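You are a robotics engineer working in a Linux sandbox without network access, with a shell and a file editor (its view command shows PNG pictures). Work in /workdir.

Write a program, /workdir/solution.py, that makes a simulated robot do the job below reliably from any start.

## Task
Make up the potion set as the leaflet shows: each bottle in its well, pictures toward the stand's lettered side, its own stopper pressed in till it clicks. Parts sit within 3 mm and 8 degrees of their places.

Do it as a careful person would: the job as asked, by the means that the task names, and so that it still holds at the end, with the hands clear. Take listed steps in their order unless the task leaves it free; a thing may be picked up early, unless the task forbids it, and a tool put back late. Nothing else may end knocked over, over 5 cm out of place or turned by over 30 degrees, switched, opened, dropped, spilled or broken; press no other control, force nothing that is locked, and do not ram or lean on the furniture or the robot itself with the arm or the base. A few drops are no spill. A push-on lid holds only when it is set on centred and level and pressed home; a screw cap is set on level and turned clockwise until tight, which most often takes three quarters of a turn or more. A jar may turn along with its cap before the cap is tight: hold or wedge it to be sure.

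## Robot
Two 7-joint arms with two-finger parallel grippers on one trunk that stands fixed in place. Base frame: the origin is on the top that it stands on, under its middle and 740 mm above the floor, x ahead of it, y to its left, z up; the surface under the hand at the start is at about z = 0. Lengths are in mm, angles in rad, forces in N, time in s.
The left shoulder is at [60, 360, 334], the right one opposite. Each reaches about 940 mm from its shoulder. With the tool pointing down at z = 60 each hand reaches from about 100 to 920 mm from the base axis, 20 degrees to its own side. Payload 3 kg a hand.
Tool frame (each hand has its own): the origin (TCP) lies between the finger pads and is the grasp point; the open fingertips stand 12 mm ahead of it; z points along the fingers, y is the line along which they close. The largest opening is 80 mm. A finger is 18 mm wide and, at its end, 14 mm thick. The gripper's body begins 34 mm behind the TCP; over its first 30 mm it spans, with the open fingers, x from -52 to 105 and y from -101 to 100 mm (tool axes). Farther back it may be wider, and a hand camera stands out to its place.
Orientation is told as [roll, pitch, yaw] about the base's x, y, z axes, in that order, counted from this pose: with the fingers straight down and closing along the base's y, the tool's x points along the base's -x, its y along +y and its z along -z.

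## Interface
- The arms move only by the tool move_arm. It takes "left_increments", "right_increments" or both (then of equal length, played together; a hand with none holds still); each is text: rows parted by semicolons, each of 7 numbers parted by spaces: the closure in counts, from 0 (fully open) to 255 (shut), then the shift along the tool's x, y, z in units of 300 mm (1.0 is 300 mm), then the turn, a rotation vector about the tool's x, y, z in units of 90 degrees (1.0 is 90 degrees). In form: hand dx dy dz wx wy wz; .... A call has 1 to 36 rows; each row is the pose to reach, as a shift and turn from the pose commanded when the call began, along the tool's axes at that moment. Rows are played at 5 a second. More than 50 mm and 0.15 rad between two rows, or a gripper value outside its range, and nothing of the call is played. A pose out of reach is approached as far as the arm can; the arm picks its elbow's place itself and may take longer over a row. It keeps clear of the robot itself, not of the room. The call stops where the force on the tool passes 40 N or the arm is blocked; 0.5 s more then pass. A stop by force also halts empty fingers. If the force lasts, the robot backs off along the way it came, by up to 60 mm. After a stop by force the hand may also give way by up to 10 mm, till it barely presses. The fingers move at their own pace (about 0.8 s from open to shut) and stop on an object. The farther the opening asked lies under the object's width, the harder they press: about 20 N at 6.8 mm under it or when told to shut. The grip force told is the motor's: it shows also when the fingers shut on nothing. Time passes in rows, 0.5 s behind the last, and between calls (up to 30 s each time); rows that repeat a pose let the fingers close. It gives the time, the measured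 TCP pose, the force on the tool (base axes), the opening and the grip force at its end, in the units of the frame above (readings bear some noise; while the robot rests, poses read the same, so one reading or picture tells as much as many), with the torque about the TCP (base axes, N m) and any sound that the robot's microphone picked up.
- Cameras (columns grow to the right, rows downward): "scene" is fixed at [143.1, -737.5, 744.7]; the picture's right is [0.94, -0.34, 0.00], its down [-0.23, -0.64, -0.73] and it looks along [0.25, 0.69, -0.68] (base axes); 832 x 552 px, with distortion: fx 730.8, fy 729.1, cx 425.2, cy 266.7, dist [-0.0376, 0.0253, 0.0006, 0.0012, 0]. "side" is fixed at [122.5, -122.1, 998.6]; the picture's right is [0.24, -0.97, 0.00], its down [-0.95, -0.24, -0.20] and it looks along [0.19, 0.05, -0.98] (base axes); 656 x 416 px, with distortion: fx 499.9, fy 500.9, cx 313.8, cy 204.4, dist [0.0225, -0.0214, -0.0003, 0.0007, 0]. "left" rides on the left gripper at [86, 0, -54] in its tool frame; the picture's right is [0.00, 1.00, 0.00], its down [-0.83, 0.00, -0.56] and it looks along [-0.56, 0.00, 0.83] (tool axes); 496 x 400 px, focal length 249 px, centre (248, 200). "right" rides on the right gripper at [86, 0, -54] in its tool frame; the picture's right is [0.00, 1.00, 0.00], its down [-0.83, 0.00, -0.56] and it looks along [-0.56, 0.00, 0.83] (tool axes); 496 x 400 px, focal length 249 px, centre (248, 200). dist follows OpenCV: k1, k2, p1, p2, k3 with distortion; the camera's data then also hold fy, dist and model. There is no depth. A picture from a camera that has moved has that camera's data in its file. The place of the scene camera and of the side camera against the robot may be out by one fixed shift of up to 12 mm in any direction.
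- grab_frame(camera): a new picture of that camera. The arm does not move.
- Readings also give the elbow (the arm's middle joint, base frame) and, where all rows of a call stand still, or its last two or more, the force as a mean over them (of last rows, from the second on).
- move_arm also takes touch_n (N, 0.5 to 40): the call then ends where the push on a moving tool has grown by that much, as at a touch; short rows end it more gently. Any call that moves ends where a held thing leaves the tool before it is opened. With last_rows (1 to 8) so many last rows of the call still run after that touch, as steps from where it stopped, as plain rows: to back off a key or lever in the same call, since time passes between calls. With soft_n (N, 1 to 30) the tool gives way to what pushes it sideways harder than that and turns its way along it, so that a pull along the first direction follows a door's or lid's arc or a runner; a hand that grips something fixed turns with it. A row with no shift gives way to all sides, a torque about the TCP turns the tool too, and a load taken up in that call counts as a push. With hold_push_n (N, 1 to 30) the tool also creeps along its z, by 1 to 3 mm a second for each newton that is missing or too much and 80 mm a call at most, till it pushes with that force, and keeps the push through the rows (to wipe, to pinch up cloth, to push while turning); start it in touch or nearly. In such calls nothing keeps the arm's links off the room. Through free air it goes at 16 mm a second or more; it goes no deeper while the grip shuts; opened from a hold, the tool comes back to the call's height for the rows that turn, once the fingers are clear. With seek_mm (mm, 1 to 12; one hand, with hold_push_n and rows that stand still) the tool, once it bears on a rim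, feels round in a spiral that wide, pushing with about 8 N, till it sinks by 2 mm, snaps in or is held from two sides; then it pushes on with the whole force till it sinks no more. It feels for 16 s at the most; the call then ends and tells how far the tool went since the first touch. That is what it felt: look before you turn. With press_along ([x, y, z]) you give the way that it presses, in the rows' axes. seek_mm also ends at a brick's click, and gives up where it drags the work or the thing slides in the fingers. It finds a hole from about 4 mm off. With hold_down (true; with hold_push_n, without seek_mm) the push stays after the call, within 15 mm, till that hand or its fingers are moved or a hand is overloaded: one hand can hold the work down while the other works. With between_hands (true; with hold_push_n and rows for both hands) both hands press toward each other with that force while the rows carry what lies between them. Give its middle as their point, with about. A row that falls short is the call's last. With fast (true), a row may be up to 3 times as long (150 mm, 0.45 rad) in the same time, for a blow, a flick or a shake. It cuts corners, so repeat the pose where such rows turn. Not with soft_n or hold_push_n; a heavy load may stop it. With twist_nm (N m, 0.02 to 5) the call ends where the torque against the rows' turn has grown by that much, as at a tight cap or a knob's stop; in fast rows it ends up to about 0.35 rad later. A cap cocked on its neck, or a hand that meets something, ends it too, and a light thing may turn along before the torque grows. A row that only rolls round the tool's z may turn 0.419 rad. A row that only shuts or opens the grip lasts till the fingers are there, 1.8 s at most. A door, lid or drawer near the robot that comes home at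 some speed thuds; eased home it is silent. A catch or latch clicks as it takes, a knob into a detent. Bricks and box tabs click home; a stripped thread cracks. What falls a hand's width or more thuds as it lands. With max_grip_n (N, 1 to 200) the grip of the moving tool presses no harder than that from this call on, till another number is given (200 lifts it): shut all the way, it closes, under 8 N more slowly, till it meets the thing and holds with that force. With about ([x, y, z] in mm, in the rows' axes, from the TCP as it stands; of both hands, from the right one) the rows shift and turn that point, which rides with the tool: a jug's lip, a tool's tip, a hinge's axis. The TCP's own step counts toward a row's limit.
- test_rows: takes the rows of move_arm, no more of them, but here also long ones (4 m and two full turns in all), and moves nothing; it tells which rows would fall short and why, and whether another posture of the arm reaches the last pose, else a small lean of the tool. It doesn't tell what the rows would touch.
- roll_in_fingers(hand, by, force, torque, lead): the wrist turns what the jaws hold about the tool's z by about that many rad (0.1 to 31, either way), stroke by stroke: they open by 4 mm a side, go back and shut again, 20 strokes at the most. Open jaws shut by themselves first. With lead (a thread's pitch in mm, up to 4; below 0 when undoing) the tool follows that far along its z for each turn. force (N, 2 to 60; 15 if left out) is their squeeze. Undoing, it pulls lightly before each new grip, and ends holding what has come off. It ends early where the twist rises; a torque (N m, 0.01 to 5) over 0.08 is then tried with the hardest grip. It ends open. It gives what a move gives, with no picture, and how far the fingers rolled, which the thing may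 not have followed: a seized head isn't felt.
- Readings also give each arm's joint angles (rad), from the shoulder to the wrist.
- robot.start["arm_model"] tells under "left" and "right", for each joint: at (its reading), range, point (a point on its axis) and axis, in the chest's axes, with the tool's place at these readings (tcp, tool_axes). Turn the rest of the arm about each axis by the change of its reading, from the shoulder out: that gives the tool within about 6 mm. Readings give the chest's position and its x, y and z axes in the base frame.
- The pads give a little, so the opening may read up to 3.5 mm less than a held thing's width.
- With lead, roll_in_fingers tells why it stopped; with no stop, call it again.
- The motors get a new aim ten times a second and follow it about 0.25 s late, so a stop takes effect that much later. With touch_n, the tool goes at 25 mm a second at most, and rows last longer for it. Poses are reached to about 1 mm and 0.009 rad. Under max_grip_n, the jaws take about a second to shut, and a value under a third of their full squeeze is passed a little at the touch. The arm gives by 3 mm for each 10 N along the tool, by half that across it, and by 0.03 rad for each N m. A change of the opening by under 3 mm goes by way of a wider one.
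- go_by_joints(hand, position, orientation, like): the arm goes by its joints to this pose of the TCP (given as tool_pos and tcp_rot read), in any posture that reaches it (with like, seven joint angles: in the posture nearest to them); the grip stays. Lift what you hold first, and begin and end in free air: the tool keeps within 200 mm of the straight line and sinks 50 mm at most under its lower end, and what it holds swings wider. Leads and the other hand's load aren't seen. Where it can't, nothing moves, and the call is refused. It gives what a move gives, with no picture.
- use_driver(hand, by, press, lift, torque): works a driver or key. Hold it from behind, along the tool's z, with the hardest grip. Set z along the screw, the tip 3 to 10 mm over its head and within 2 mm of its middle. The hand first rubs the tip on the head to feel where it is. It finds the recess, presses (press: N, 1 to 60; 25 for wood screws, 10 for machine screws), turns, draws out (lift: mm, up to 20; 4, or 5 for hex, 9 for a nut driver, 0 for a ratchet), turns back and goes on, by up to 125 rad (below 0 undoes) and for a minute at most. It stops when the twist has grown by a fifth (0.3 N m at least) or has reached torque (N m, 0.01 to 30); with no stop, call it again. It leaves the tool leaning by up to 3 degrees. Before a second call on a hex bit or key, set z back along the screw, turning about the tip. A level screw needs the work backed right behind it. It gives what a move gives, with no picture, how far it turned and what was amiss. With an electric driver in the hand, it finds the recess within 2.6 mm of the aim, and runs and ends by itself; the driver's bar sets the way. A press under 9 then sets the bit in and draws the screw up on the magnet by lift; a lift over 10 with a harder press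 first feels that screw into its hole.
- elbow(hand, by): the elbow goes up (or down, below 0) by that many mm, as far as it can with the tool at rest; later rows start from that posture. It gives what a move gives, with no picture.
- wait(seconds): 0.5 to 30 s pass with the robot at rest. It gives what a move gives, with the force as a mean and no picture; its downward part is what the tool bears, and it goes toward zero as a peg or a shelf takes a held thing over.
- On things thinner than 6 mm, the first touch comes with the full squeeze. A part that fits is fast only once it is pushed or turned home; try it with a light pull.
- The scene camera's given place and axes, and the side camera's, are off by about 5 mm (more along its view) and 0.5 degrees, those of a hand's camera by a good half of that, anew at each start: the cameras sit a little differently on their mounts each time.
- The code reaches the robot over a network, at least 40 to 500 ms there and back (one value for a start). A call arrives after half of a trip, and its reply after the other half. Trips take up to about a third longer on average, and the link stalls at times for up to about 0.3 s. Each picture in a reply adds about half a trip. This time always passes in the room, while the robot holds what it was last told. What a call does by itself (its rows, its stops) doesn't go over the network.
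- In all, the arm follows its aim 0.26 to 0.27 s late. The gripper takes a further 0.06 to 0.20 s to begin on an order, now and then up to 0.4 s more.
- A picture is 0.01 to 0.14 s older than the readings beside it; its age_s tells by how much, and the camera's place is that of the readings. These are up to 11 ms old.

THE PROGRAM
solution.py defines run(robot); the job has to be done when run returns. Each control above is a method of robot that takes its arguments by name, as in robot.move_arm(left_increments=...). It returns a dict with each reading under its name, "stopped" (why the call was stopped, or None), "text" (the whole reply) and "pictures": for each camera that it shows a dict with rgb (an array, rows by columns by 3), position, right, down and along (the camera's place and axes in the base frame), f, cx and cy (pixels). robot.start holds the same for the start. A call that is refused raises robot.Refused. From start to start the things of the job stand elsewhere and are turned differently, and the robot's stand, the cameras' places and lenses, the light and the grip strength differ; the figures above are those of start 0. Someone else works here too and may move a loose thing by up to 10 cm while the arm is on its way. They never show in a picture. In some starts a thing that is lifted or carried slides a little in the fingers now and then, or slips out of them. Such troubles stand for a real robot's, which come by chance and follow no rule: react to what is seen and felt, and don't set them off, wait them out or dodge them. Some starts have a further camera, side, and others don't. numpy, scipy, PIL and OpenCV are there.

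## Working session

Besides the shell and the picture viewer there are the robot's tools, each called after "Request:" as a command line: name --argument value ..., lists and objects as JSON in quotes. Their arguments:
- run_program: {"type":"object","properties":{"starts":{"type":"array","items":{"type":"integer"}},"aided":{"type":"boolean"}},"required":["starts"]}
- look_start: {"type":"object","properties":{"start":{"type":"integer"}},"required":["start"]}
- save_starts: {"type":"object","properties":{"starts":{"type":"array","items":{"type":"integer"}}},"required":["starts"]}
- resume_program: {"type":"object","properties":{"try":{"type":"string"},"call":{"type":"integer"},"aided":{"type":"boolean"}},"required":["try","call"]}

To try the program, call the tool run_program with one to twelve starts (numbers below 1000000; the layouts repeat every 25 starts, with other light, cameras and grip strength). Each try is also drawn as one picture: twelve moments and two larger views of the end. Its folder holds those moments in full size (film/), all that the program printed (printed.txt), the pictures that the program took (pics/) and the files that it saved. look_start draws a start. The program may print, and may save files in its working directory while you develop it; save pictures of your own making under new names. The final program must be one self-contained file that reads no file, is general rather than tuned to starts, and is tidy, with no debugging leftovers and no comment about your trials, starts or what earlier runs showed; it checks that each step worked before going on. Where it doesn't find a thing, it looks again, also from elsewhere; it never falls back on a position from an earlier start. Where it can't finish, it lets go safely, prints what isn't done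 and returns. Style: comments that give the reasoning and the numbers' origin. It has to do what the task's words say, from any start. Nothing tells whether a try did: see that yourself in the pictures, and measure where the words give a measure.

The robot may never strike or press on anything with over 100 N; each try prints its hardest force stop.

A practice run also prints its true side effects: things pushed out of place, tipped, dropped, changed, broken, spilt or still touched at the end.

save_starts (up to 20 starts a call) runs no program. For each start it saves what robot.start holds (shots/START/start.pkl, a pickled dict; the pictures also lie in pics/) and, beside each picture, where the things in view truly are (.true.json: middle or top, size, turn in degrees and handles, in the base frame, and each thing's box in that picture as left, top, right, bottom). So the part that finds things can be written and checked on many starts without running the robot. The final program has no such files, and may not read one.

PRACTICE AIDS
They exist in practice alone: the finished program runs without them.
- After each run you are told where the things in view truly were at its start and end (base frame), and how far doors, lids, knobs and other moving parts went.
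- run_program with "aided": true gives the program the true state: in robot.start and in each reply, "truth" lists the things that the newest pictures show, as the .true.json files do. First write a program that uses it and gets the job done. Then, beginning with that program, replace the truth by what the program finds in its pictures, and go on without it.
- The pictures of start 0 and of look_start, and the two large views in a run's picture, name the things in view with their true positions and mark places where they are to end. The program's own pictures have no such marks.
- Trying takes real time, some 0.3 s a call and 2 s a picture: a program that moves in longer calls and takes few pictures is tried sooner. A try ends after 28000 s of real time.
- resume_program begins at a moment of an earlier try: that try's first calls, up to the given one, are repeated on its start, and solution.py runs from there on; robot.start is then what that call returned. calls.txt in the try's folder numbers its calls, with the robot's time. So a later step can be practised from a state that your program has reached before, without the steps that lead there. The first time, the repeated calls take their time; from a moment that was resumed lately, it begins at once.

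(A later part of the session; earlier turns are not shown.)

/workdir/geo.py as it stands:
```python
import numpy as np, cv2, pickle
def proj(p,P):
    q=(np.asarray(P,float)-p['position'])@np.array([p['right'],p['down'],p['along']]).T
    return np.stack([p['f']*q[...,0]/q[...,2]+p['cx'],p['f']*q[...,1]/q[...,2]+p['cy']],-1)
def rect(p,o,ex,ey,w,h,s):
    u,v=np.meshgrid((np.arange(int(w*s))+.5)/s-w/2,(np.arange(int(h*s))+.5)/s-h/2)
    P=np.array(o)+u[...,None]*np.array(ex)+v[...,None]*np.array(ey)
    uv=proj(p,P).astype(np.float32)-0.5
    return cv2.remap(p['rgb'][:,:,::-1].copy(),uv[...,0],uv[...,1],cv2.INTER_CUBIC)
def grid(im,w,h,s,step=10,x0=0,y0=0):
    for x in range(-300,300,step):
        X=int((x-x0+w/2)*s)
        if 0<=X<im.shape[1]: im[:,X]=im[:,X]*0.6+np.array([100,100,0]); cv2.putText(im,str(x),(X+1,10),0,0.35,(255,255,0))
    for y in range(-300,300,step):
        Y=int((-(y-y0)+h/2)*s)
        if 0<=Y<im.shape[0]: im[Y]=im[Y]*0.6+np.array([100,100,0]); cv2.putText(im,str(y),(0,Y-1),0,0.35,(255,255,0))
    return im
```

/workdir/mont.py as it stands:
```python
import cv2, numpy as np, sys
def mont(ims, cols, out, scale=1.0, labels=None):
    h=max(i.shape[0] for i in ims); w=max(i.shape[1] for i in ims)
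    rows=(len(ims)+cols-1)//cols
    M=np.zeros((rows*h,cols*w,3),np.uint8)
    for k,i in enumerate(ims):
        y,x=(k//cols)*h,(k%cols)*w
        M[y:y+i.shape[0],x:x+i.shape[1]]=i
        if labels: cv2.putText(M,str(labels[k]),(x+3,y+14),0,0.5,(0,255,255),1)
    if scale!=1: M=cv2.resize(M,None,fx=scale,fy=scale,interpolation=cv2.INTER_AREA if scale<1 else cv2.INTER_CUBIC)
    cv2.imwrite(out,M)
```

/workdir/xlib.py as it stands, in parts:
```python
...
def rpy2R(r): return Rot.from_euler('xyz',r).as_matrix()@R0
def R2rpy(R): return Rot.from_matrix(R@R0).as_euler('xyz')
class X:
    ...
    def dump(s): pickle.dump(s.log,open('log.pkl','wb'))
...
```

```bash
cd /workdir; python3 - <<'E'
import pickle,numpy as np
from xlib import *
O=[];A=[]
for s in range(25):
    d=pickle.load(open(f'shots/{s}/start.pkl','rb'))
    for h in('left','right'):
        p=d['pictures'][h]; m=d['arm_model'][h]; R=np.array(m['tool_axes']).T
        O.append(np.r_[R.T@(p['position']-np.array(m['tcp'])-[0,0,334]),np.array(d[h+'_tool_pos'])-np.array(m['tcp'])-[0,0,334]]); A.append(R.T@p['along'])
O=np.array(O);A=np.array(A)
for k in(0,1): print(O[k::2].mean(0).round(2),O[k::2].std(0).round(2),A[k::2].mean(0).round(4),A[k::2].std(0).round(4))
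E
cat > xlib2.py <<'E'
CAMP=np.array([86.3,0,-53.8]); CAMA=np.array([[0,1,0],[-.8268,0,-.5625],[-.5625,0,.8268]])
def campose(p):
    A=np.array([p['right'],p['down'],p['along']]); R=A.T@CAMA; return p['position']-R@CAMP,R
class Y(X):
    def __init__(s,r):
        X.__init__(s,r); s.cmd={h:X.pose(s,h) for h in('left','right')}
    def pose(s,h): return s.cmd[h]
    def go(s,h,p,R,grip=None,step=45,ang=0.14,**kw):
        p=np.array(p,float)
        rows=s.rows(h,p,R,grip,step,ang)
        if grip is not None: s.grip[h]=grip
        s.last=s.r.move_arm(**{h+'_increments':rows},**kw)
        pp,RR=X.pose(s,h)
        extra=[l for l in s.last['text'].split('\n') if not l.startswith(('left_','right_','chest','t:')) and 'joints allow' not in l]
        s.cmd[h]=(pp,RR) if s.last['stopped'] or 'out of reach' in s.last['text'] else (p,R)
        print('go',h,np.round(p,1),np.round(R2rpy(R),2),'err',np.round(pp-p,1),'t',s.last['t'],'F',s.last[h+'_wrist_force'],'w',s.last[h+'_gripper_width'],s.last[h+'_grip_force'],extra)
        return s.last
    def snap(s,h,tag):
        snap(s,h,tag); p,R=campose(s.log[-1][2]); print('   cam-cmd',(p-s.cmd[h][0]).round(2),Rot.from_matrix(R@s.cmd[h][1].T).as_rotvec().round(4),tag); return p,R
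    def test(s,h,poses):
        p0,Rc=s.pose(h)
        rows='; '.join('%d '%s.grip[h]+' '.join('%.5f'%v for v in np.r_[Rc.T@(np.array(p)-p0)/300,Rot.from_matrix(Rc.T@R).as_rotvec()/(np.pi/2)]) for p,R in poses)
        return s.r.test_rows(**{h+'_increments':rows})['text']
E
cat xlib.py xlib2.py > solution.py; cat >> solution.py <<'E'
def run(robot):
    x=Y(robot); h='left'
    T={t['name']:t for t in robot.start['truth']}
    x.go('right',[480,-420,400],rpy2R([0,0,0]))
    x.go('right',[330,-560,560],rpy2R([0,0,-.6]))
    x.go(h,[450,60,330],rpy2R([0,0,0]))
    x.go(h,[350,0,200],rpy2R([0,0,-1]))
    for yaw in np.arange(-3,1,.4):
        R=rpy2R([0,0,yaw]); print(yaw,x.test(h,[([300,-100,150],R),([162,-227,150],R),([162,-227,25],R)]))
    S=np.array([400,-290.]); W=lambda k:np.array([366.2,-96.1+84-56*k])
    items=[('six-sided potion bottle',45,-69,0),('round potion bottle',45,-86,1),('oval potion bottle',45,-60,2),('square potion bottle',45,37,3),('crystal stopper',22,-90,0),('toadstool stopper',24,-30,1),('eyeball stopper',22,-10,2),('pumpkin stopper',22,-60,3)]
    for n,z,yaw,k in items:
        c=np.array(T[n]['centre'][:2]); R=rpy2R([0,0,np.radians(yaw)]); b='bottle' in n
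        R2=rpy2R([0,0,np.radians(yaw-90-T[n]['yaw'] if b else -90)])
        print('##',n)
        x.go(h,np.r_[c,150],R,grip=90)
        x.go(h,np.r_[c,z+20],R); x.snap(h,'pre '+n); x.go(h,np.r_[c,z],R,step=10); x.snap(h,'at '+n)
        x.go(h,np.r_[c,z],R,grip=255); x.snap(h,'held '+n)
        x.go(h,np.r_[c,150],R); x.snap(h,'held '+n)
        if n.split()[0] in('six-sided','crystal','pumpkin'):
            x.go(h,np.r_[S,150],R2); x.go(h,np.r_[S,z+12],R2); x.go(h,np.r_[S,z],R2,touch_n=3)
            x.go(h,x.pose(h)[0],R2,grip=0); x.go(h,np.r_[S,150],R2)
            for yw in (-1.57,-0.9):
                Rl=rpy2R([0,-np.radians(56),yw]); d=np.array([np.cos(yw),np.sin(yw),0])
                cam=np.r_[S,45 if b else 33]-d*(75 if b else 55)
                p=cam-Rl@np.array([86,0,-54.])
                if not b and yw<-1: continue
                x.go(h,p+[0,0,100],Rl); x.go(h,p,Rl,step=20); x.snap(h,'side '+n); x.go(h,p+[0,0,100],Rl)
            x.go(h,np.r_[S,150],R2); x.go(h,np.r_[S,z+20],R2); x.go(h,np.r_[S,z],R2,step=10); x.go(h,np.r_[S,z],R2,grip=255)
            x.go(h,np.r_[S,150],R2)
        x.go(h,np.r_[W(k),150],R2)
        top=20 if b else 74
        x.go(h,np.r_[W(k),z+top+6],R2); x.snap(h,'over '+n)
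        if b:
            x.go(h,np.r_[W(k),z-2],R2,touch_n=5); x.snap(h,'in '+n)
        else:
            for dz in (-1,-3,-4,-5,-6,-7,-8,-9,-10,-11,-12,-13,-14,-15,-16):
                r=x.go(h,np.r_[W(k),z+top+dz],R2)
                if r['stopped'] or abs(r[h+'_wrist_force'][2])>25: break
            x.snap(h,'in '+n)
            x.go(h,x.pose(h)[0]+[0,0,4],R2)
        x.go(h,x.pose(h)[0],R2,grip=100); x.go(h,np.r_[W(k),150],R2); x.snap(h,'done '+n); print([t for t in x.log[-1][4] if t['name'] in(n,'potion stand')])
    x.dump()
E
```

```text
[ 8.639e+01 -1.000e-02 -5.395e+01  1.000e-02 -4.000e-02 -4.000e-02] [0.37 0.51 0.13 0.13 0.1  0.09] [-5.625e-01 -1.000e-04  8.268e-01] [0.0007 0.0007 0.0005]
[ 8.633e+01  1.200e-01 -5.377e+01 -5.000e-02 -2.000e-02 -5.000e-02] [0.51 0.29 0.18 0.1  0.1  0.14] [-5.625e-01 -1.000e-04  8.268e-01] [0.0007 0.0007 0.0005]
```

Request:
run_program --starts '[25]' --aided true

```text
start 25: the program ran to its end; ended at 240 s after 242 calls; force stops 0; side effects: none; picture: runs/007_start25/film.png
truly, at the start (base frame, mm): potion stand middle [366.0, -97.0, 10.0], turned -90.0 degrees; round potion bottle middle [294.0, -104.0, 35.0], turned -86.0 degrees; square potion bottle middle [454.0, -151.0, 35.0], turned 37.0 degrees; six-sided potion bottle middle [204.0, -17.0, 35.0], turned -129.0 degrees; oval potion bottle middle [300.0, -306.0, 35.0], turned -60.0 degrees; toadstool stopper middle [169.0, 64.0, 20.0], turned 127.0 degrees; pumpkin stopper middle [229.0, 78.0, 21.0], turned 157.0 degrees; crystal stopper middle [162.0, -227.0, 25.0], turned 154.0 degrees; eyeball stopper middle [520.0, -27.0, 20.0], turned 167.0 degrees; leaflet middle [657.0, -171.0, 133.0], turned -91.0 degrees; ghost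 shade middle [396.0, 253.0, 48.0], turned -100.0 degrees; leaflet middle [645.0, 383.0, 133.0], turned -90.0 degrees
truly, at the end (base frame, mm): potion stand middle [365.0, -91.0, 10.0], turned -91.0 degrees; round potion bottle middle [365.0, -63.0, 39.0], turned -90.0 degrees; square potion bottle middle [360.0, -179.0, 55.0], turned -91.0 degrees; six-sided potion bottle middle [366.0, -7.0, 39.0], turned -90.0 degrees; oval potion bottle middle [360.0, -108.0, 47.0], turned -94.0 degrees; toadstool stopper middle [364.0, -70.0, 94.0], turned 66.0 degrees; pumpkin stopper middle [398.0, -339.0, 16.0], turned -132.0 degrees; crystal stopper middle [162.0, -227.0, 25.0], turned 154.0 degrees; eyeball stopper middle [371.0, -148.0, 36.0], turned 79.0 degrees; leaflet middle [657.0, -171.0, 133.0], turned -91.0 degrees; ghost shade middle [396.0, 253.0, 48.0], turned -100.0 degrees
-cmd [-2.49  2.75  0.22] [ 0.0011 -0.0005 -0.0021] side pumpkin stopper
go left [ 423.5 -319.7  174.1] [ 0.   -0.98 -0.9 ] err [-2.9  0.2 -0.3] t 220.2 F [0.4, -0.6, 0.4] w 80.1 0.1 []
go left [ 400. -290.  150.] [ 0.    0.   -1.57] err [-2.1  1.6 -0.2] t 222.6 F [0.9, 0.5, -0.6] w 80.1 0.0 []
go left [ 400. -290.   42.] [ 0.    0.   -1.57] err [-2.  -0.7  0.4] t 223.8 F [-0.5, 0.5, 0.3] w 80.1 0.1 []
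go left [ 400. -290.   22.] [ 0.    0.   -1.57] err [-2.8 -0.2  0.2] t 224.9 F [0.3, 0.0, -0.3] w 80.1 0.0 []
go left [ 400. -290.   22.] [ 0.    0.   -1.57] err [-2.5 -0.1  0.3] t 226.3 F [0.4, -0.7, 0.3] w 0.0 26.6 []
go left [ 400. -290.  150.] [ 0.    0.   -1.57] err [-2.3  0.1 -0.7] t 227.6 F [0.2, 0.3, -0.1] w 0.0 26.3 []
go left [ 366.2 -180.1  150. ] [ 0.    0.   -1.57] err [-2.9 -1.3  1.2] t 228.8 F [-0.1, 0.7, 1.1] w 0.0 26.2 []
go left [ 366.2 -180.1  102. ] [ 0.    0.   -1.57] err [-1.9 -0.9  1.1] t 229.8 F [0.0, -0.8, 0.1] w 0.0 26.5 []
   cam-cmd [-1.57 -0.67  0.9 ] [ 0.0024 -0.0013 -0.0005] over pumpkin stopper
go left [ 366.2 -180.1   95. ] [ 0.    0.   -1.57] err [-1.5 -1.1  7.3] t 230.9 F [0.4, 1.9, 13.2] w 0.0 26.6 []
go left [ 366.2 -180.1   93. ] [ 0.    0.   -1.57] err [-1.4 -1.4  9.3] t 231.7 F [0.5, 3.3, 16.7] w 0.0 26.6 []
go left [ 366.2 -180.1   92. ] [ 0.    0.   -1.57] err [-1.3 -1.3 10.2] t 232.6 F [-0.8, 2.1, 18.8] w 0.0 25.9 []
go left [ 366.2 -180.1   91. ] [ 0.    0.   -1.57] err [-1.5 -1.6 11.2] t 233.4 F [1.2, 3.3, 22.0] w 0.0 27.0 []
go left [ 366.2 -180.1   90. ] [ 0.    0.   -1.57] err [-1.3 -1.6 12.2] t 234.3 F [0.4, 2.7, 23.2] w 0.0 26.4 []
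go left [ 366.2 -180.1   89. ] [ 0.    0.   -1.57] err [-1.4 -1.5 13.2] t 235.1 F [0.3, 3.4, 26.0] w 0.0 26.8 []
   cam-cmd [-0.85 -1.55 13.14] [-0.0028 -0.0035 -0.0016] in pumpkin stopper
go left [ 366.2 -180.1   93. ] [ 0.    0.   -1.57] err [-1.7 -1.3  9.4] t 236.1 F [2.0, -1.7, 18.9] w 0.0 26.6 []
go left [ 366.2 -180.1   93. ] [ 0.    0.   -1.57] err [-1.8 -1.2  9.6] t 238.3 F [-0.1, -0.8, -0.2] w 48.4 0.1 []
go left [ 366.2 -180.1  150. ] [ 0.    0.   -1.57] err [-1.5  1.   1.4] t 239.4 F [0.7, 0.1, 0.3] w 48.4 0.1 []
   cam-cmd [-1.29  0.54  1.62] [ 0.0009  0.0024 -0.0007] done pumpkin stopper
[{'name': 'potion stand', 'centre': [365.0, -91.0, 10.0], 'size': [228.0, 66.0, 20.0], 'yaw': -91.0, 'tilt': 0, 'foot_top_z': [0.0, 20.0]}, {'name': 'pumpkin stopper', 'centre': [398.0, -339.0, 16.0], 'size': [25.0, 25.0, 42.0], 'yaw': -132.0, 'tilt': 134, 'foot_top_z': [-11.0, 43.0]}]
```

```bash
cd /workdir; cut -c1-230 runs/007_start25/printed.txt | sed 's/go left//' | awk '/## round/{exit} {print}'; grep -A12 '## oval' runs/007_start25/printed.txt | cut -c1-220 ; awk '/## toad/{p=1} /## eye/{exit} p{print}' runs/007_start25/printed.txt | cut -c1-200 | tail -24
```

```text
go right [ 480. -420.  400.] [0. 0. 0.] err [-2.3  0.  -0.5] t 1.0 F [0.2, 0.5, 0.9] w 80.0 0.1 []
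go right [ 330. -560.  560.] [ 0.   0.  -0.6] err [-1.1 -1.9  1.2] t 2.9 F [0.5, -0.1, 0.2] w 80.0 0.1 []
 [450.  60. 330.] [0. 0. 0.] err [-0.5 -1.  -1.3] t 4.3 F [0.1, -0.1, -0.4] w 80.0 0.0 []
 [350.   0. 200.] [ 0.  0. -1.] err [-1.4  0.7  0.6] t 6.6 F [0.0, 0.7, -0.7] w 80.0 0.0 []
-3.0 left hand would fall short: row 2, 3 (row 2: the arm would meet the other arm; short by 20.0 mm and 0.0 rad; no clear posture reaches the last pose from here; it does with the tool turned by [-0.262, -0.035, 0.0] rad about th
-2.6 left hand would fall short: row 2, 3 (row 2: the arm would meet the other arm; short by 23.0 mm and 0.0 rad; another posture of the arm reaches the last pose)
-2.2 left hand would fall short: row 2, 3 (row 2: the arm would meet the other arm; short by 22.0 mm and 0.0 rad; another posture of the arm reaches the last pose)
-1.8000000000000003 left hand would fall short: row 2, 3 (row 2: the arm would meet the other arm; short by 22.0 mm and 0.0 rad; another posture of the arm reaches the last pose)
-1.4000000000000004 left hand would fall short: row 2, 3 (row 2: the arm would meet the other arm; short by 20.0 mm and 0.0 rad; no clear posture reaches the last pose from here; it does with the tool turned by [-0.052, 0.262, 0.0
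-1.0000000000000004 left hand would fall short: row 2, 3 (row 2: the arm would meet the other arm; short by 20.0 mm and 0.0 rad; no clear posture reaches the last pose from here; it does with the tool turned by [-0.506, 0.105, 0.0
-0.6000000000000005 left hand would fall short: row 2, 3 (row 2: the arm would meet the other arm; short by 20.0 mm and 0.0 rad; no clear posture reaches the last pose from here)
-0.20000000000000062 left hand would fall short: row 2, 3 (row 2: the arm would meet the other arm; short by 22.0 mm and 0.0 rad; no clear posture reaches the last pose from here; it does with the tool turned by [-0.506, 0.105, 0.
0.1999999999999993 left hand would fall short: row 2, 3 (row 2: the arm would meet the other arm; short by 22.0 mm and 0.0 rad; no clear posture reaches the last pose from here; it does with the tool turned by [-0.262, -0.052, 0.0
0.5999999999999992 left hand would fall short: row 2, 3 (row 2: the arm would meet the other arm; short by 23.0 mm and 0.0 rad; no clear posture reaches the last pose from here; it does with the tool turned by [-0.506, 0.105, 0.0]
## six-sided potion bottle
 [204. -17. 150.] [ 0.   0.  -1.2] err [-0.1 -0.2  1.5] t 9.2 F [0.3, -0.3, 0.2] w 51.9 0.0 []
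 [204. -17.  65.] [ 0.   0.  -1.2] err [-0.2 -2.4  1.7] t 10.2 F [-0.6, -0.4, -0.2] w 51.9 0.0 []
   cam-cmd [-0.04 -2.38  2.05] [ 0.0019 -0.0035 -0.0006] pre six-sided potion bottle
 [204. -17.  45.] [ 0.   0.  -1.2] err [ 0.2 -1.   0.6] t 11.5 F [0.0, -0.3, -0.3] w 51.9 0.1 []
   cam-cmd [ 0.44 -0.84  0.8 ] [ 0.0012 -0.0032 -0.0008] at six-sided potion bottle
 [204. -17.  45.] [ 0.   0.  -1.2] err [ 0.4 -0.9  0.7] t 13.4 F [0.6, 0.0, 0.7] w 31.2 33.7 []
   cam-cmd [ 0.47 -0.86  0.96] [ 0.0006 -0.0035 -0.0005] held six-sided potion bottle
 [204. -17. 150.] [ 0.   0.  -1.2] err [-0.3 -0.9  1. ] t 14.8 F [-0.2, -0.8, -0.6] w 31.2 34.1 []
   cam-cmd [ 0.1  -0.91  1.22] [ 0.0012 -0.0037 -0.0002] held six-sided potion bottle
 [ 400. -290.  150.] [ 0.    0.   -0.52] err [ 0.5  1.4 -0.5] t 17.4 F [0.6, 0.4, -0.5] w 31.2 34.0 []
 [ 400. -290.   57.] [ 0.    0.   -0.52] err [0.7 0.5 2. ] t 18.8 F [-0.4, 0.7, -0.7] w 31.2 33.9 []
 [ 400. -290.   45.] [ 0.    0.   -0.52] err [0.7 0.9 1.7] t 19.9 F [-0.2, -0.3, 0.1] w 31.2 33.9 []
 [ 400. -290.   45.] [ 0.    0.   -0.52] err [0.6 0.9 1.6] t 21.4 F [-0.4, 0.2, -0.6] w 79.8 0.0 []
 [ 400. -290.  150.] [ 0.    0.   -0.52] err [-1.7  1.4 -0.6] t 22.6 F [0.2, 0.8, -0.4] w 79.8 0.1 []
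 [ 400.  -307.9  186.1] [ 0.   -0.98 -1.57] err [-0.4  0.1  0.5] t 25.5 F [-0.2, 0.2, -0.2] w 79.8 0.0 []
 [ 400.  -307.9   86.1] [ 0.   -0.98 -1.57] err [-0.5  0.4  1.4] t 27.3 F [0.5, 0.2, 0.1] w 79.8 0.1 []
   cam-cmd [-0.49  0.85  1.58] [-0.0013  0.0005 -0.0051] side six-sided potion bottle
 [ 400.  -307.9  186.1] [ 0.   -0.98 -1.57] err [0.2 0.8 0.1] t 28.7 F [-0.5, 0.0, 1.2] w 79.8 0.0 []
 [ 411.1 -304.   186.1] [ 0.   -0.98 -0.9 ] err [-0.  -0.4  0.5] t 30.4 F [0.1, 0.6, 0.0] w 79.8 0.1 []
 [ 411.1 -304.    86.1] [ 0.   -0.98 -0.9 ] err [-0.   1.  -0.6] t 32.3 F [0.0, 0.2, -1.3] w 79.8 0.0 []
   cam-cmd [ 0.05  1.05 -0.71] [-0.0014  0.0013  0.0009] side six-sided potion bottle
 [ 411.1 -304.   186.1] [ 0.   -0.98 -0.9 ] err [-1.5  0.6 -1.8] t 33.7 F [0.2, -0.2, -0.6] w 79.8 0.1 []
 [ 400. -290.  150.] [ 0.    0.   -0.52] err [0.4 0.8 0.1] t 36.0 F [0.6, 0.3, -0.8] w 79.8 0.1 []
 [ 400. -290.   65.] [ 0.    0.   -0.52] err [-0.9  1.6  0.6] t 37.0 F [-0.2, -0.1, -0.1] w 79.8 0.1 []
 [ 400. -290.   45.] [ 0.    0.   -0.52] err [-0.6  1.   0.7] t 38.0 F [-0.1, -0.7, -0.2] w 79.8 0.1 []
 [ 400. -290.   45.] [ 0.    0.   -0.52] err [-0.7  0.8  0.5] t 39.3 F [0.4, 0.2, -0.6] w 31.4 34.1 []
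 [ 400. -290.  150.] [ 0.    0.   -0.52] err [-1.7  1.9 -1.3] t 40.5 F [-0.1, 0.2, -0.5] w 31.4 33.9 []
 [366.2 -12.1 150. ] [ 0.    0.   -0.52] err [-0.6  0.6 -0.3] t 42.7 F [0.3, -0.3, 0.3] w 31.4 34.2 []
 [366.2 -12.1  71. ] [ 0.    0.   -0.52] err [-0.3  0.7  1.5] t 43.8 F [-1.1, -0.8, -0.3] w 31.4 34.1 []
   cam-cmd [-0.21  0.73  1.58] [-0.0015 -0.0002 -0.0059] over six-sided potion bottle
 [366.2 -12.1  43. ] [ 0.    0.   -0.52] err [-0.1  0.7  6.7] t 45.8 F [-0.2, -0.5, 1.0] w 31.4 34.2 ["stopped in row 1 (left hand): the force on the tool changed by as much as was asked; the commanded pose now lies on the 
   cam-cmd [0.36 0.2  0.26] [ 0.0005  0.0001 -0.0008] in six-sided potion bottle
 [366.1 -11.4  49.7] [ 0.    0.   -0.52] err [ 0.7 -0.5 -1. ] t 47.3 F [-0.4, 0.0, -0.5] w 48.4 0.0 []
 [366.2 -12.1 150. ] [ 0.    0.   -0.52] err [-0.2 -0.8 -0.2] t 48.6 F [-0.8, 0.5, -1.0] w 48.4 0.1 []
   cam-cmd [ 0.46 -0.67 -0.3 ] [-0.0022 -0.0001  0.0027] done six-sided potion bottle
[{'name': 'potion stand', 'centre': [366.0, -95.0, 10.0], 'size': [228.0, 66.0, 20.0], 'yaw': -90.0, 'tilt': 0, 'foot_top_z': [0.0, 20.0]}, {'name': 'six-sided potion bottle', 'centre': [366.0, -11.0, 39.0], 'size': [37.0, 32.0, 7
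## oval potion bottle
go left [ 300. -306.  150.] [ 0.    0.   -1.05] err [ 0.1 -2.6 -1.8] t 66.8 F [-0.3, 0.6, -0.1] w 51.6 0.0 []
go left [ 300. -306.   65.] [ 0.    0.   -1.05] err [ 1.  -3.3 -0.5] t 67.8 F [0.3, 0.0, 1.0] w 51.6 0.0 []
   cam-cmd [ 0.99 -2.54 -0.98] [ 0.0008  0.0003 -0.0033] pre oval potion bottle
go left [ 300. -306.   45.] [ 0.    0.   -1.05] err [ 0.4 -2.7 -1.1] t 69.0 F [-0.7, 0.6, 0.3] w 51.6 0.0 []
   cam-cmd [ 0.85 -2.56 -1.09] [-0.0002  0.0001 -0.0026] at oval potion bottle
go left [ 300. -306.   45.] [ 0.    0.   -1.05] err [ 0.3 -2.7 -1. ] t 70.4 F [-0.5, 0.0, -0.3] w 24.7 34.1 []
   cam-cmd [ 0.83 -2.59 -0.97] [-0.0006  0.0004 -0.0027] held oval potion bottle
go left [ 300. -306.  150.] [ 0.    0.   -1.05] err [ 0.1 -3.5 -1.1] t 71.8 F [-0.9, -0.1, -1.7] w 24.7 33.4 []
   cam-cmd [ 0.67 -3.43 -0.4 ] [-0.0001  0.0004 -0.0021] held oval potion bottle
go left [ 366.2 -124.1  150. ] [ 0.    0.   -1.57] err [ 1.8 -1.3 -0.7] t 73.8 F [0.7, 0.8, 0.2] w 24.7 34.4 []
go left [ 366.2 -124.1   71. ] [ 0.    0.   -1.57] err [ 2.7 -2.6  0.6] t 74.9 F [-0.2, -0.3, -0.3] w 24.7 33.6 []
   cam-cmd [ 2.73 -2.06  0.56] [-0.0029  0.0017  0.0013] over oval potion bottle
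   cam-cmd [-2.9   1.71  1.23] [ 0.0028 -0.002  -0.0011] at toadstool stopper
go left [169.  64.  24.] [ 0.    0.   -0.52] err [-3.1  1.7  1. ] t 151.1 F [-0.4, -0.2, 0.0] w 24.6 33.6 []
   cam-cmd [-2.79  1.85  1.13] [ 0.003  -0.0021 -0.0008] held toadstool stopper
go left [169.  64. 150.] [ 0.    0.   -0.52] err [-4.6  1.7  0.9] t 153.4 F [-1.0, 0.4, -0.7] w 24.6 33.4 []
   cam-cmd [-3.98  1.94  0.94] [ 0.0023 -0.0019 -0.0004] held toadstool stopper
go left [366.2 -68.1 150. ] [ 0.    0.   -1.57] err [-1.2  0.2  2.8] t 155.8 F [0.0, -0.8, 0.0] w 24.6 34.0 []
go left [366.2 -68.1 104. ] [ 0.    0.   -1.57] err [-1.9  1.2  0.7] t 156.9 F [-0.2, 1.1, -0.4] w 24.6 34.2 []
   cam-cmd [-1.74  1.15  1.31] [ 0.001  -0.0017  0.0019] over toadstool stopper
go left [366.2 -68.1  97. ] [ 0.    0.   -1.57] err [-1.7  1.3  1.6] t 157.9 F [-0.4, 0.1, 1.0] w 24.5 34.1 []
go left [366.2 -68.1  95. ] [ 0.    0.   -1.57] err [-1.6  0.9  3.6] t 158.7 F [-0.4, 0.8, 5.1] w 24.5 33.9 []
go left [366.2 -68.1  94. ] [ 0.    0.   -1.57] err [-1.9 -0.6  4.8] t 159.6 F [-0.2, 1.3, 9.7] w 24.5 33.7 []
go left [366.2 -68.1  93. ] [ 0.    0.   -1.57] err [-1.4 -0.2  5.7] t 160.4 F [-1.4, 1.5, 12.0] w 24.5 33.7 []
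go left [366.2 -68.1  92. ] [ 0.    0.   -1.57] err [-1.5 -0.7  6.7] t 161.2 F [-1.5, 0.8, 14.7] w 24.5 33.5 []
go left [366.2 -68.1  91. ] [ 0.    0.   -1.57] err [-1.4 -0.1  7.6] t 162.1 F [-0.5, 2.2, 17.4] w 24.5 34.1 []
go left [366.2 -68.1  90. ] [ 0.    0.   -1.57] err [-1.4 -0.4  8.5] t 162.9 F [-0.8, 2.0, 18.9] w 24.5 33.3 []
go left [366.2 -68.1  89. ] [ 0.    0.   -1.57] err [-1.1 -0.6  9.7] t 163.8 F [-2.5, 1.9, 22.2] w 24.5 33.4 []
go left [366.2 -68.1  88. ] [ 0.    0.   -1.57] err [-1.2 -1.3 10.5] t 164.6 F [-1.4, 1.9, 23.7] w 24.5 33.8 []
go left [366.2 -68.1  87. ] [ 0.    0.   -1.57] err [-1.  -0.9 11.4] t 165.4 F [-1.8, 3.5, 26.4] w 24.5 33.6 []
   cam-cmd [-0.7  -0.86 11.48] [-0.0067 -0.0067 -0.0018] in toadstool stopper
go left [366.2 -68.1  91. ] [ 0.    0.   -1.57] err [-1.1 -1.   7.4] t 166.4 F [0.5, 1.6, 16.2] w 24.5 34.3 []
go left [366.2 -68.1  91. ] [ 0.    0.   -1.57] err [-1.3 -1.1  7.6] t 168.4 F [-1.1, 0.4, 0.0] w 48.7 0.1 []
go left [366.2 -68.1 150. ] [ 0.    0.   -1.57] err [-3.1  2.2  0.1] t 169.5 F [0.7, 0.8, 0.3] w 48.7 0.1 []
   cam-cmd [-2.59  2.1   0.35] [ 0.0018  0.0004 -0.0009] done toadstool stopper
[{'name': 'potion stand', 'centre': [367.0, -93.0, 10.0], 'size': [228.0, 66.0, 20.0], 'yaw': -90.0, 'tilt': 0, 'foot_top_z': [0.0, 20.0]}, {'name': 'toadstool stopper', 'centre': [365.0, -73.0, 94.0]
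```

```bash
cd /workdir; awk '/## pump/{p=1} p{print}' runs/007_start25/printed.txt | cut -c1-260 | head -14; python3 -c "
from mont import *
from geo import *
L=pickle.load(open('runs/007_start25/log.pkl','rb'))
ims=[l[2]['rgb'][::-1,::-1,::-1] for l in L if l[0] in('side six-sided potion bottle','side pumpkin stopper','over round potion bottle','over toadstool stopper','in toadstool stopper','held pumpkin stopper','done oval potion bottle','over oval potion bottle','over eyeball stopper','done eyeball stopper')]
mont(ims,4,'v/a.png',1)
"
```

```text
## pumpkin stopper
go left [229.  78. 150.] [ 0.    0.   -1.05] err [-1.3  1.7  2.2] t 199.4 F [0.0, 0.4, 0.0] w 51.2 0.0 []
go left [229.  78.  42.] [ 0.    0.   -1.05] err [-3.5 -0.2  3.2] t 201.3 F [0.2, -0.7, -0.6] w 51.2 0.1 []
   cam-cmd [-3.31 -0.36  3.55] [ 0.0013 -0.0011 -0.0001] pre pumpkin stopper
go left [229.  78.  22.] [ 0.    0.   -1.05] err [-2.9 -0.2  1.1] t 202.5 F [0.8, 0.0, 0.1] w 51.2 0.1 []
   cam-cmd [-2.94  0.45  1.16] [ 0.0012 -0.0011  0.0007] at pumpkin stopper
go left [229.  78.  22.] [ 0.    0.   -1.05] err [-3.4  0.4  0.8] t 203.7 F [0.6, -0.5, 0.2] w 23.1 34.3 []
   cam-cmd [-3.    0.54  1.2 ] [ 0.0007 -0.0014  0.0009] held pumpkin stopper
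go left [229.  78. 150.] [ 0.    0.   -1.05] err [-0.1  0.6  1.8] t 205.9 F [-0.3, 0.5, -0.3] w 23.1 34.5 []
   cam-cmd [0.15 0.38 2.1 ] [ 0.0007 -0.0012  0.0018] held pumpkin stopper
go left [ 400. -290.  150.] [ 0.    0.   -1.57] err [-1.4  1.3 -1.5] t 208.9 F [0.1, -0.5, 0.5] w 23.1 33.5 []
go left [ 400. -290.   34.] [ 0.    0.   -1.57] err [-2.4  2.2  2.1] t 210.3 F [-0.5, 0.6, 1.2] w 23.1 33.4 []
go left [ 400. -290.   22.] [ 0.    0.   -1.57] err [-2.1  1.8  2.2] t 211.4 F [0.7, 0.7, -0.1] w 23.1 34.0 []
go left [ 400. -290.   22.] [ 0.    0.   -1.57] err [-2.3  2.   1.4] t 212.8 F [-0.1, -0.2, 0.1] w 80.1 0.0 []
```

View /workdir/v/a.png

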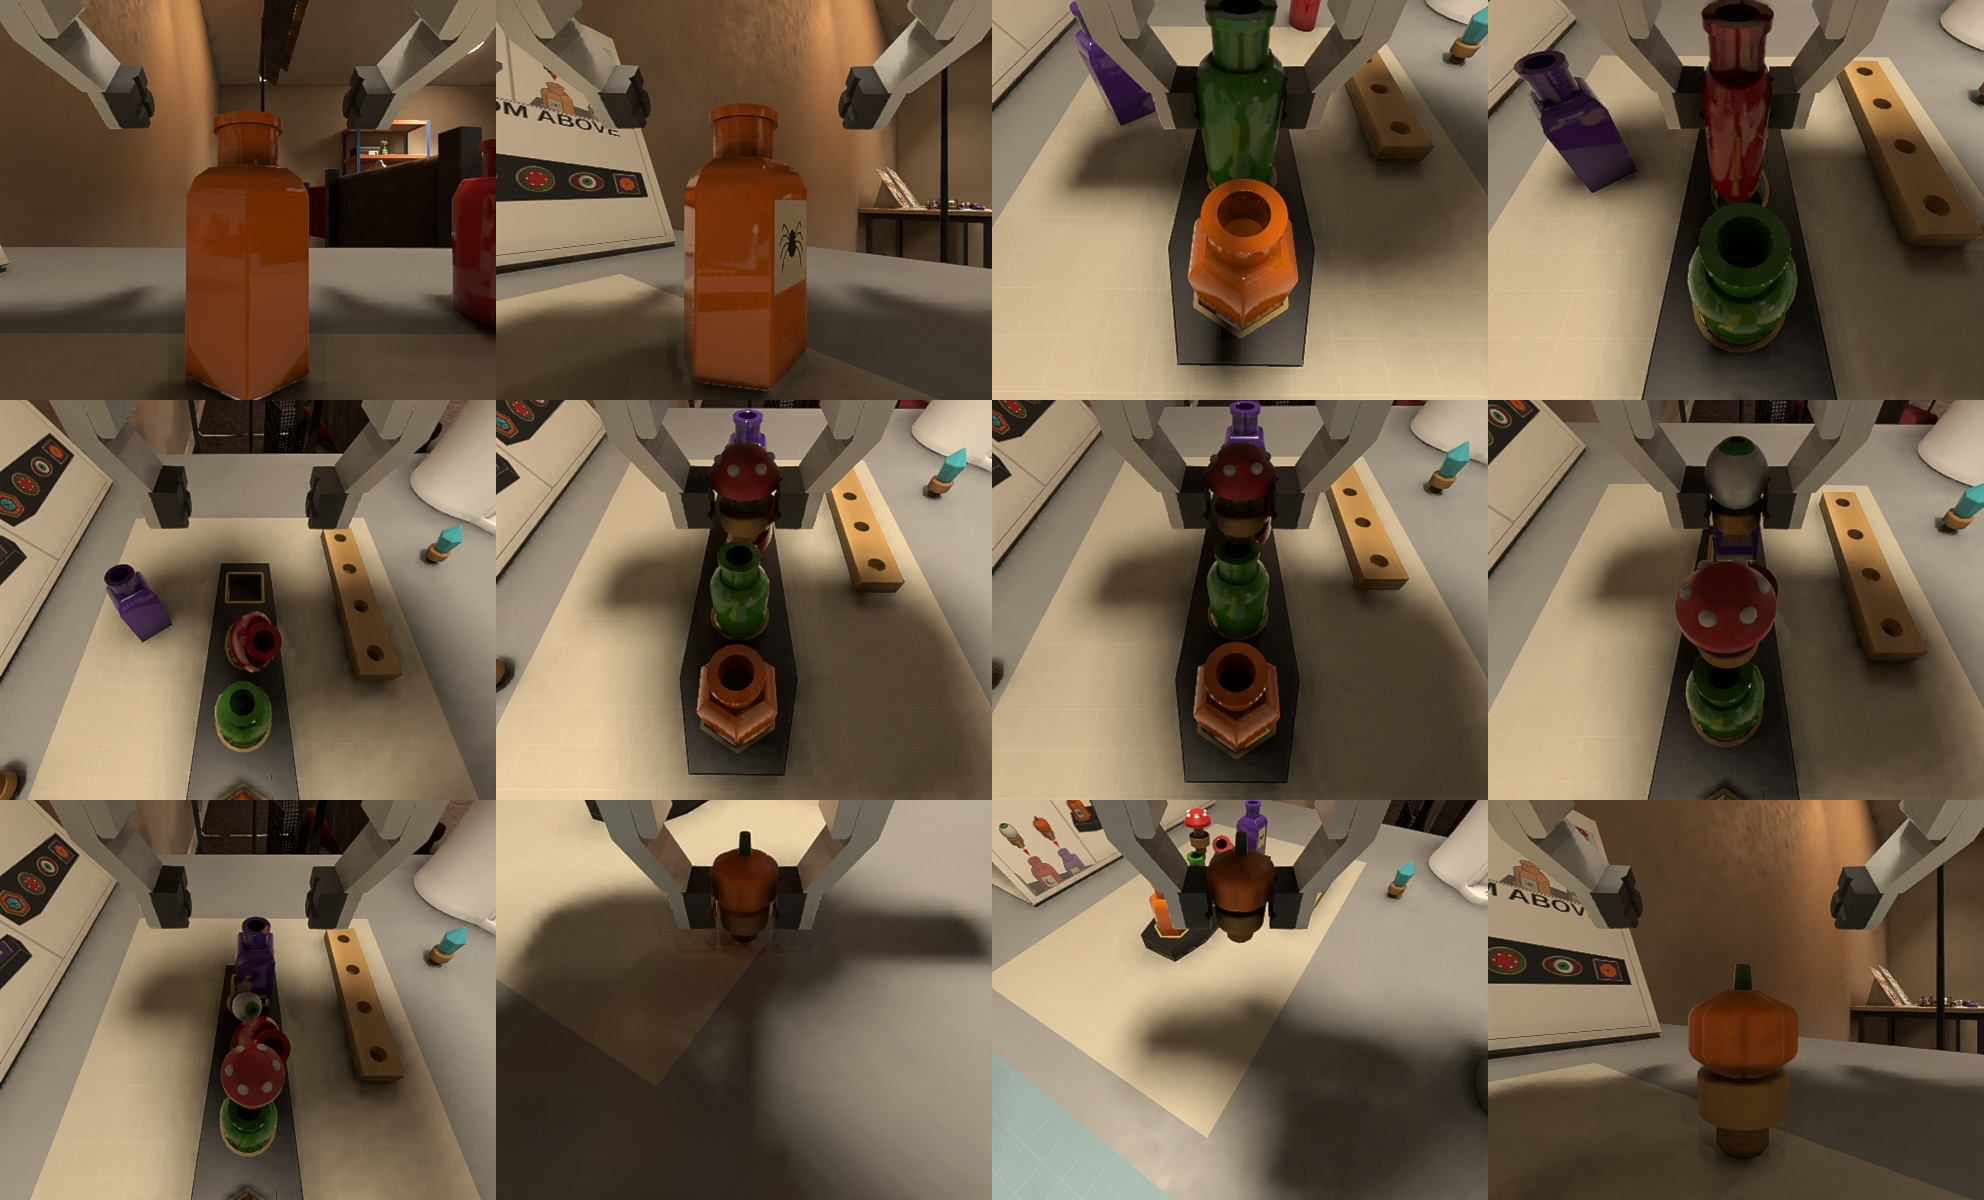

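```bash
cd /workdir; python3 -c "
from mont import *
from geo import *
L=pickle.load(open('runs/006_start0/log.pkl','rb'))
H={l[0]:l[2] for l in L if l[1]=='left'}
G=lambda im:(255*(im/255.)**0.6).astype(np.uint8)
ims=[]
for k,off in (('hand0.0',0),('hand1.6',15),('handopen',8)):
    ims.append(grid(G(rect(H[k],[400,-200+off,250+80],[-1,0,0],[0,0,-1],250,220,2.6)),250,220,2.6,20,0,80))
P=[l[2] for l in L if l[0]=='post']
ims.append(grid(G(rect(P[0],[0,0,120],[-1,0,0],[0,0,-1],300,260,2.16)),300,260,2.16,20,0,120))
L=pickle.load(open('runs/007_start25/log.pkl','rb'))
p=[l[2] for l in L if l[0]=='side pumpkin stopper'][0]
ims.append(grid(G(rect(p,[399,-289,20],-p['right'],[0,0,-1],40,50,11.2)),40,50,11.2,5,0,20))
d=pickle.load(open('shots/16/start.pkl','rb'))['pictures']['side']
ims.append(grid(G(rect(d,[-100,0,300],[1,0,0],[0,0,-1],500,700,0.8)),500,700,0.8,50,-100,300))
mont(ims,3,'v/a.png',1)
"
```

```text
(no output)
```

View /workdir/v/a.png

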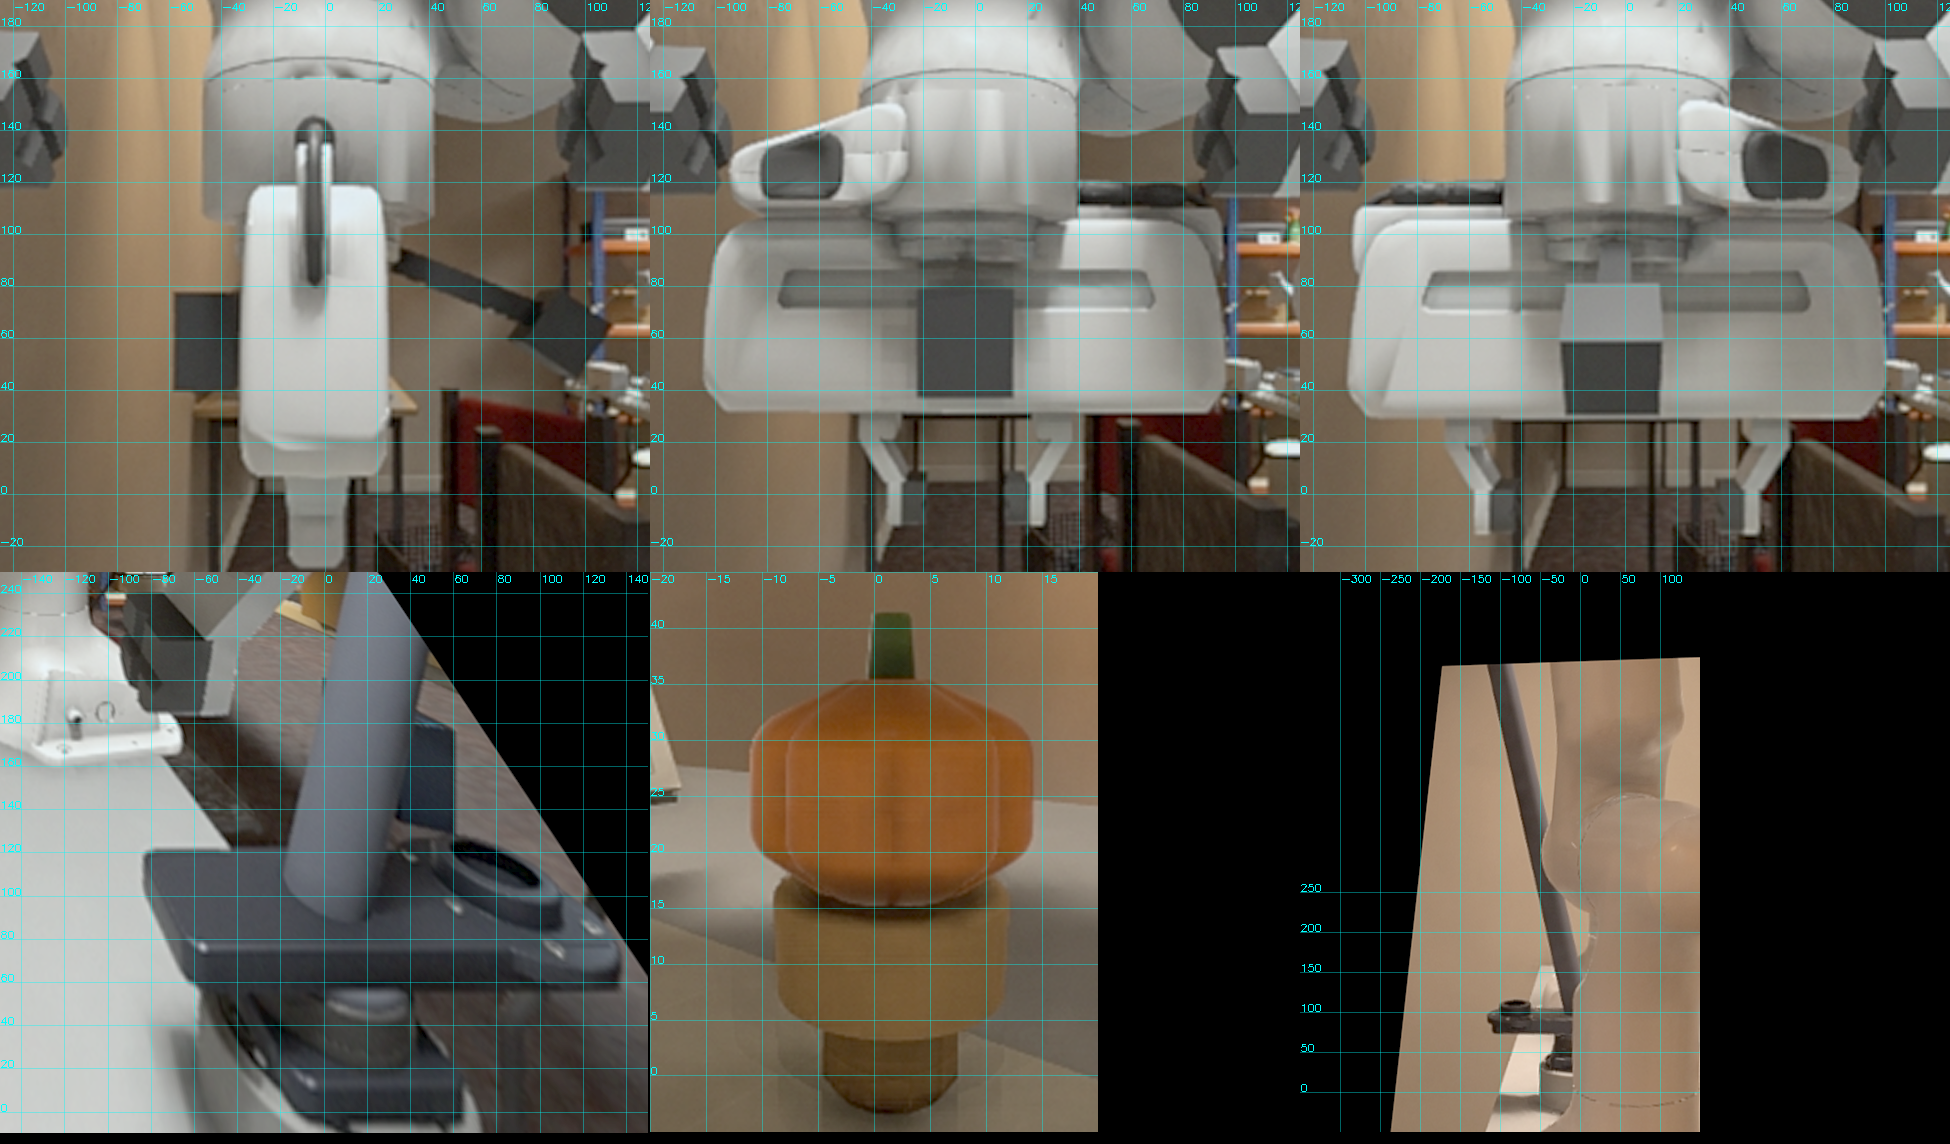

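```bash
cd /workdir; cat xlib.py xlib2.py > solution.py; cat >> solution.py <<'E'
def run(robot):
    x=Y(robot)
    def mv(h,p,R):
        x.cmd[h]=X.pose(x,h); return x.go(h,p,R)
    for h in('left','right'):
        p,R=x.pose(h); mv(h,[min(p[0],520),p[1],400],R)
    park={'left':([300,620,520],rpy2R([0,0,.8])),'right':([300,-620,520],rpy2R([0,0,-.8]))}
    mv('left',*park['left']); mv('right',*park['right'])
    for h,views in(('right',[(300,-330,380,0),(300,-130,380,0),(260,-100,340,.6),(260,-300,340,.6)]),('left',[(300,270,380,0),(300,70,380,0),(260,30,340,.6),(260,230,340,.6)])):
        for cx,cy,cz,pt in views:
            R=rpy2R([0,pt,0]); mv(h,np.array([cx,cy,cz])-R@CAMP,R); x.snap(h,'survey')
        T={t['name']:t for t in robot.start['truth']}
        c=np.array(T['potion stand']['centre']); az=np.arctan2(c[1]-(360 if h=='left' else -360),c[0]-60)
        mv(h,[380,-100,250],rpy2R([0,0,0]))
        for dy in(-1.2,0,1.2):
            R=rpy2R([0,0,az+dy]); p=np.array([np.clip(c[0],330,400),max(c[1],-200),170]); mv(h,p,R); x.snap(h,'stand')
        mv(h,[400,150 if h=='left' else -150,350],rpy2R([0,0,0]))
        mv(h,*park[h])
    snap(x,'scene','end')
    x.dump()
E
```

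```text
(no output)
```

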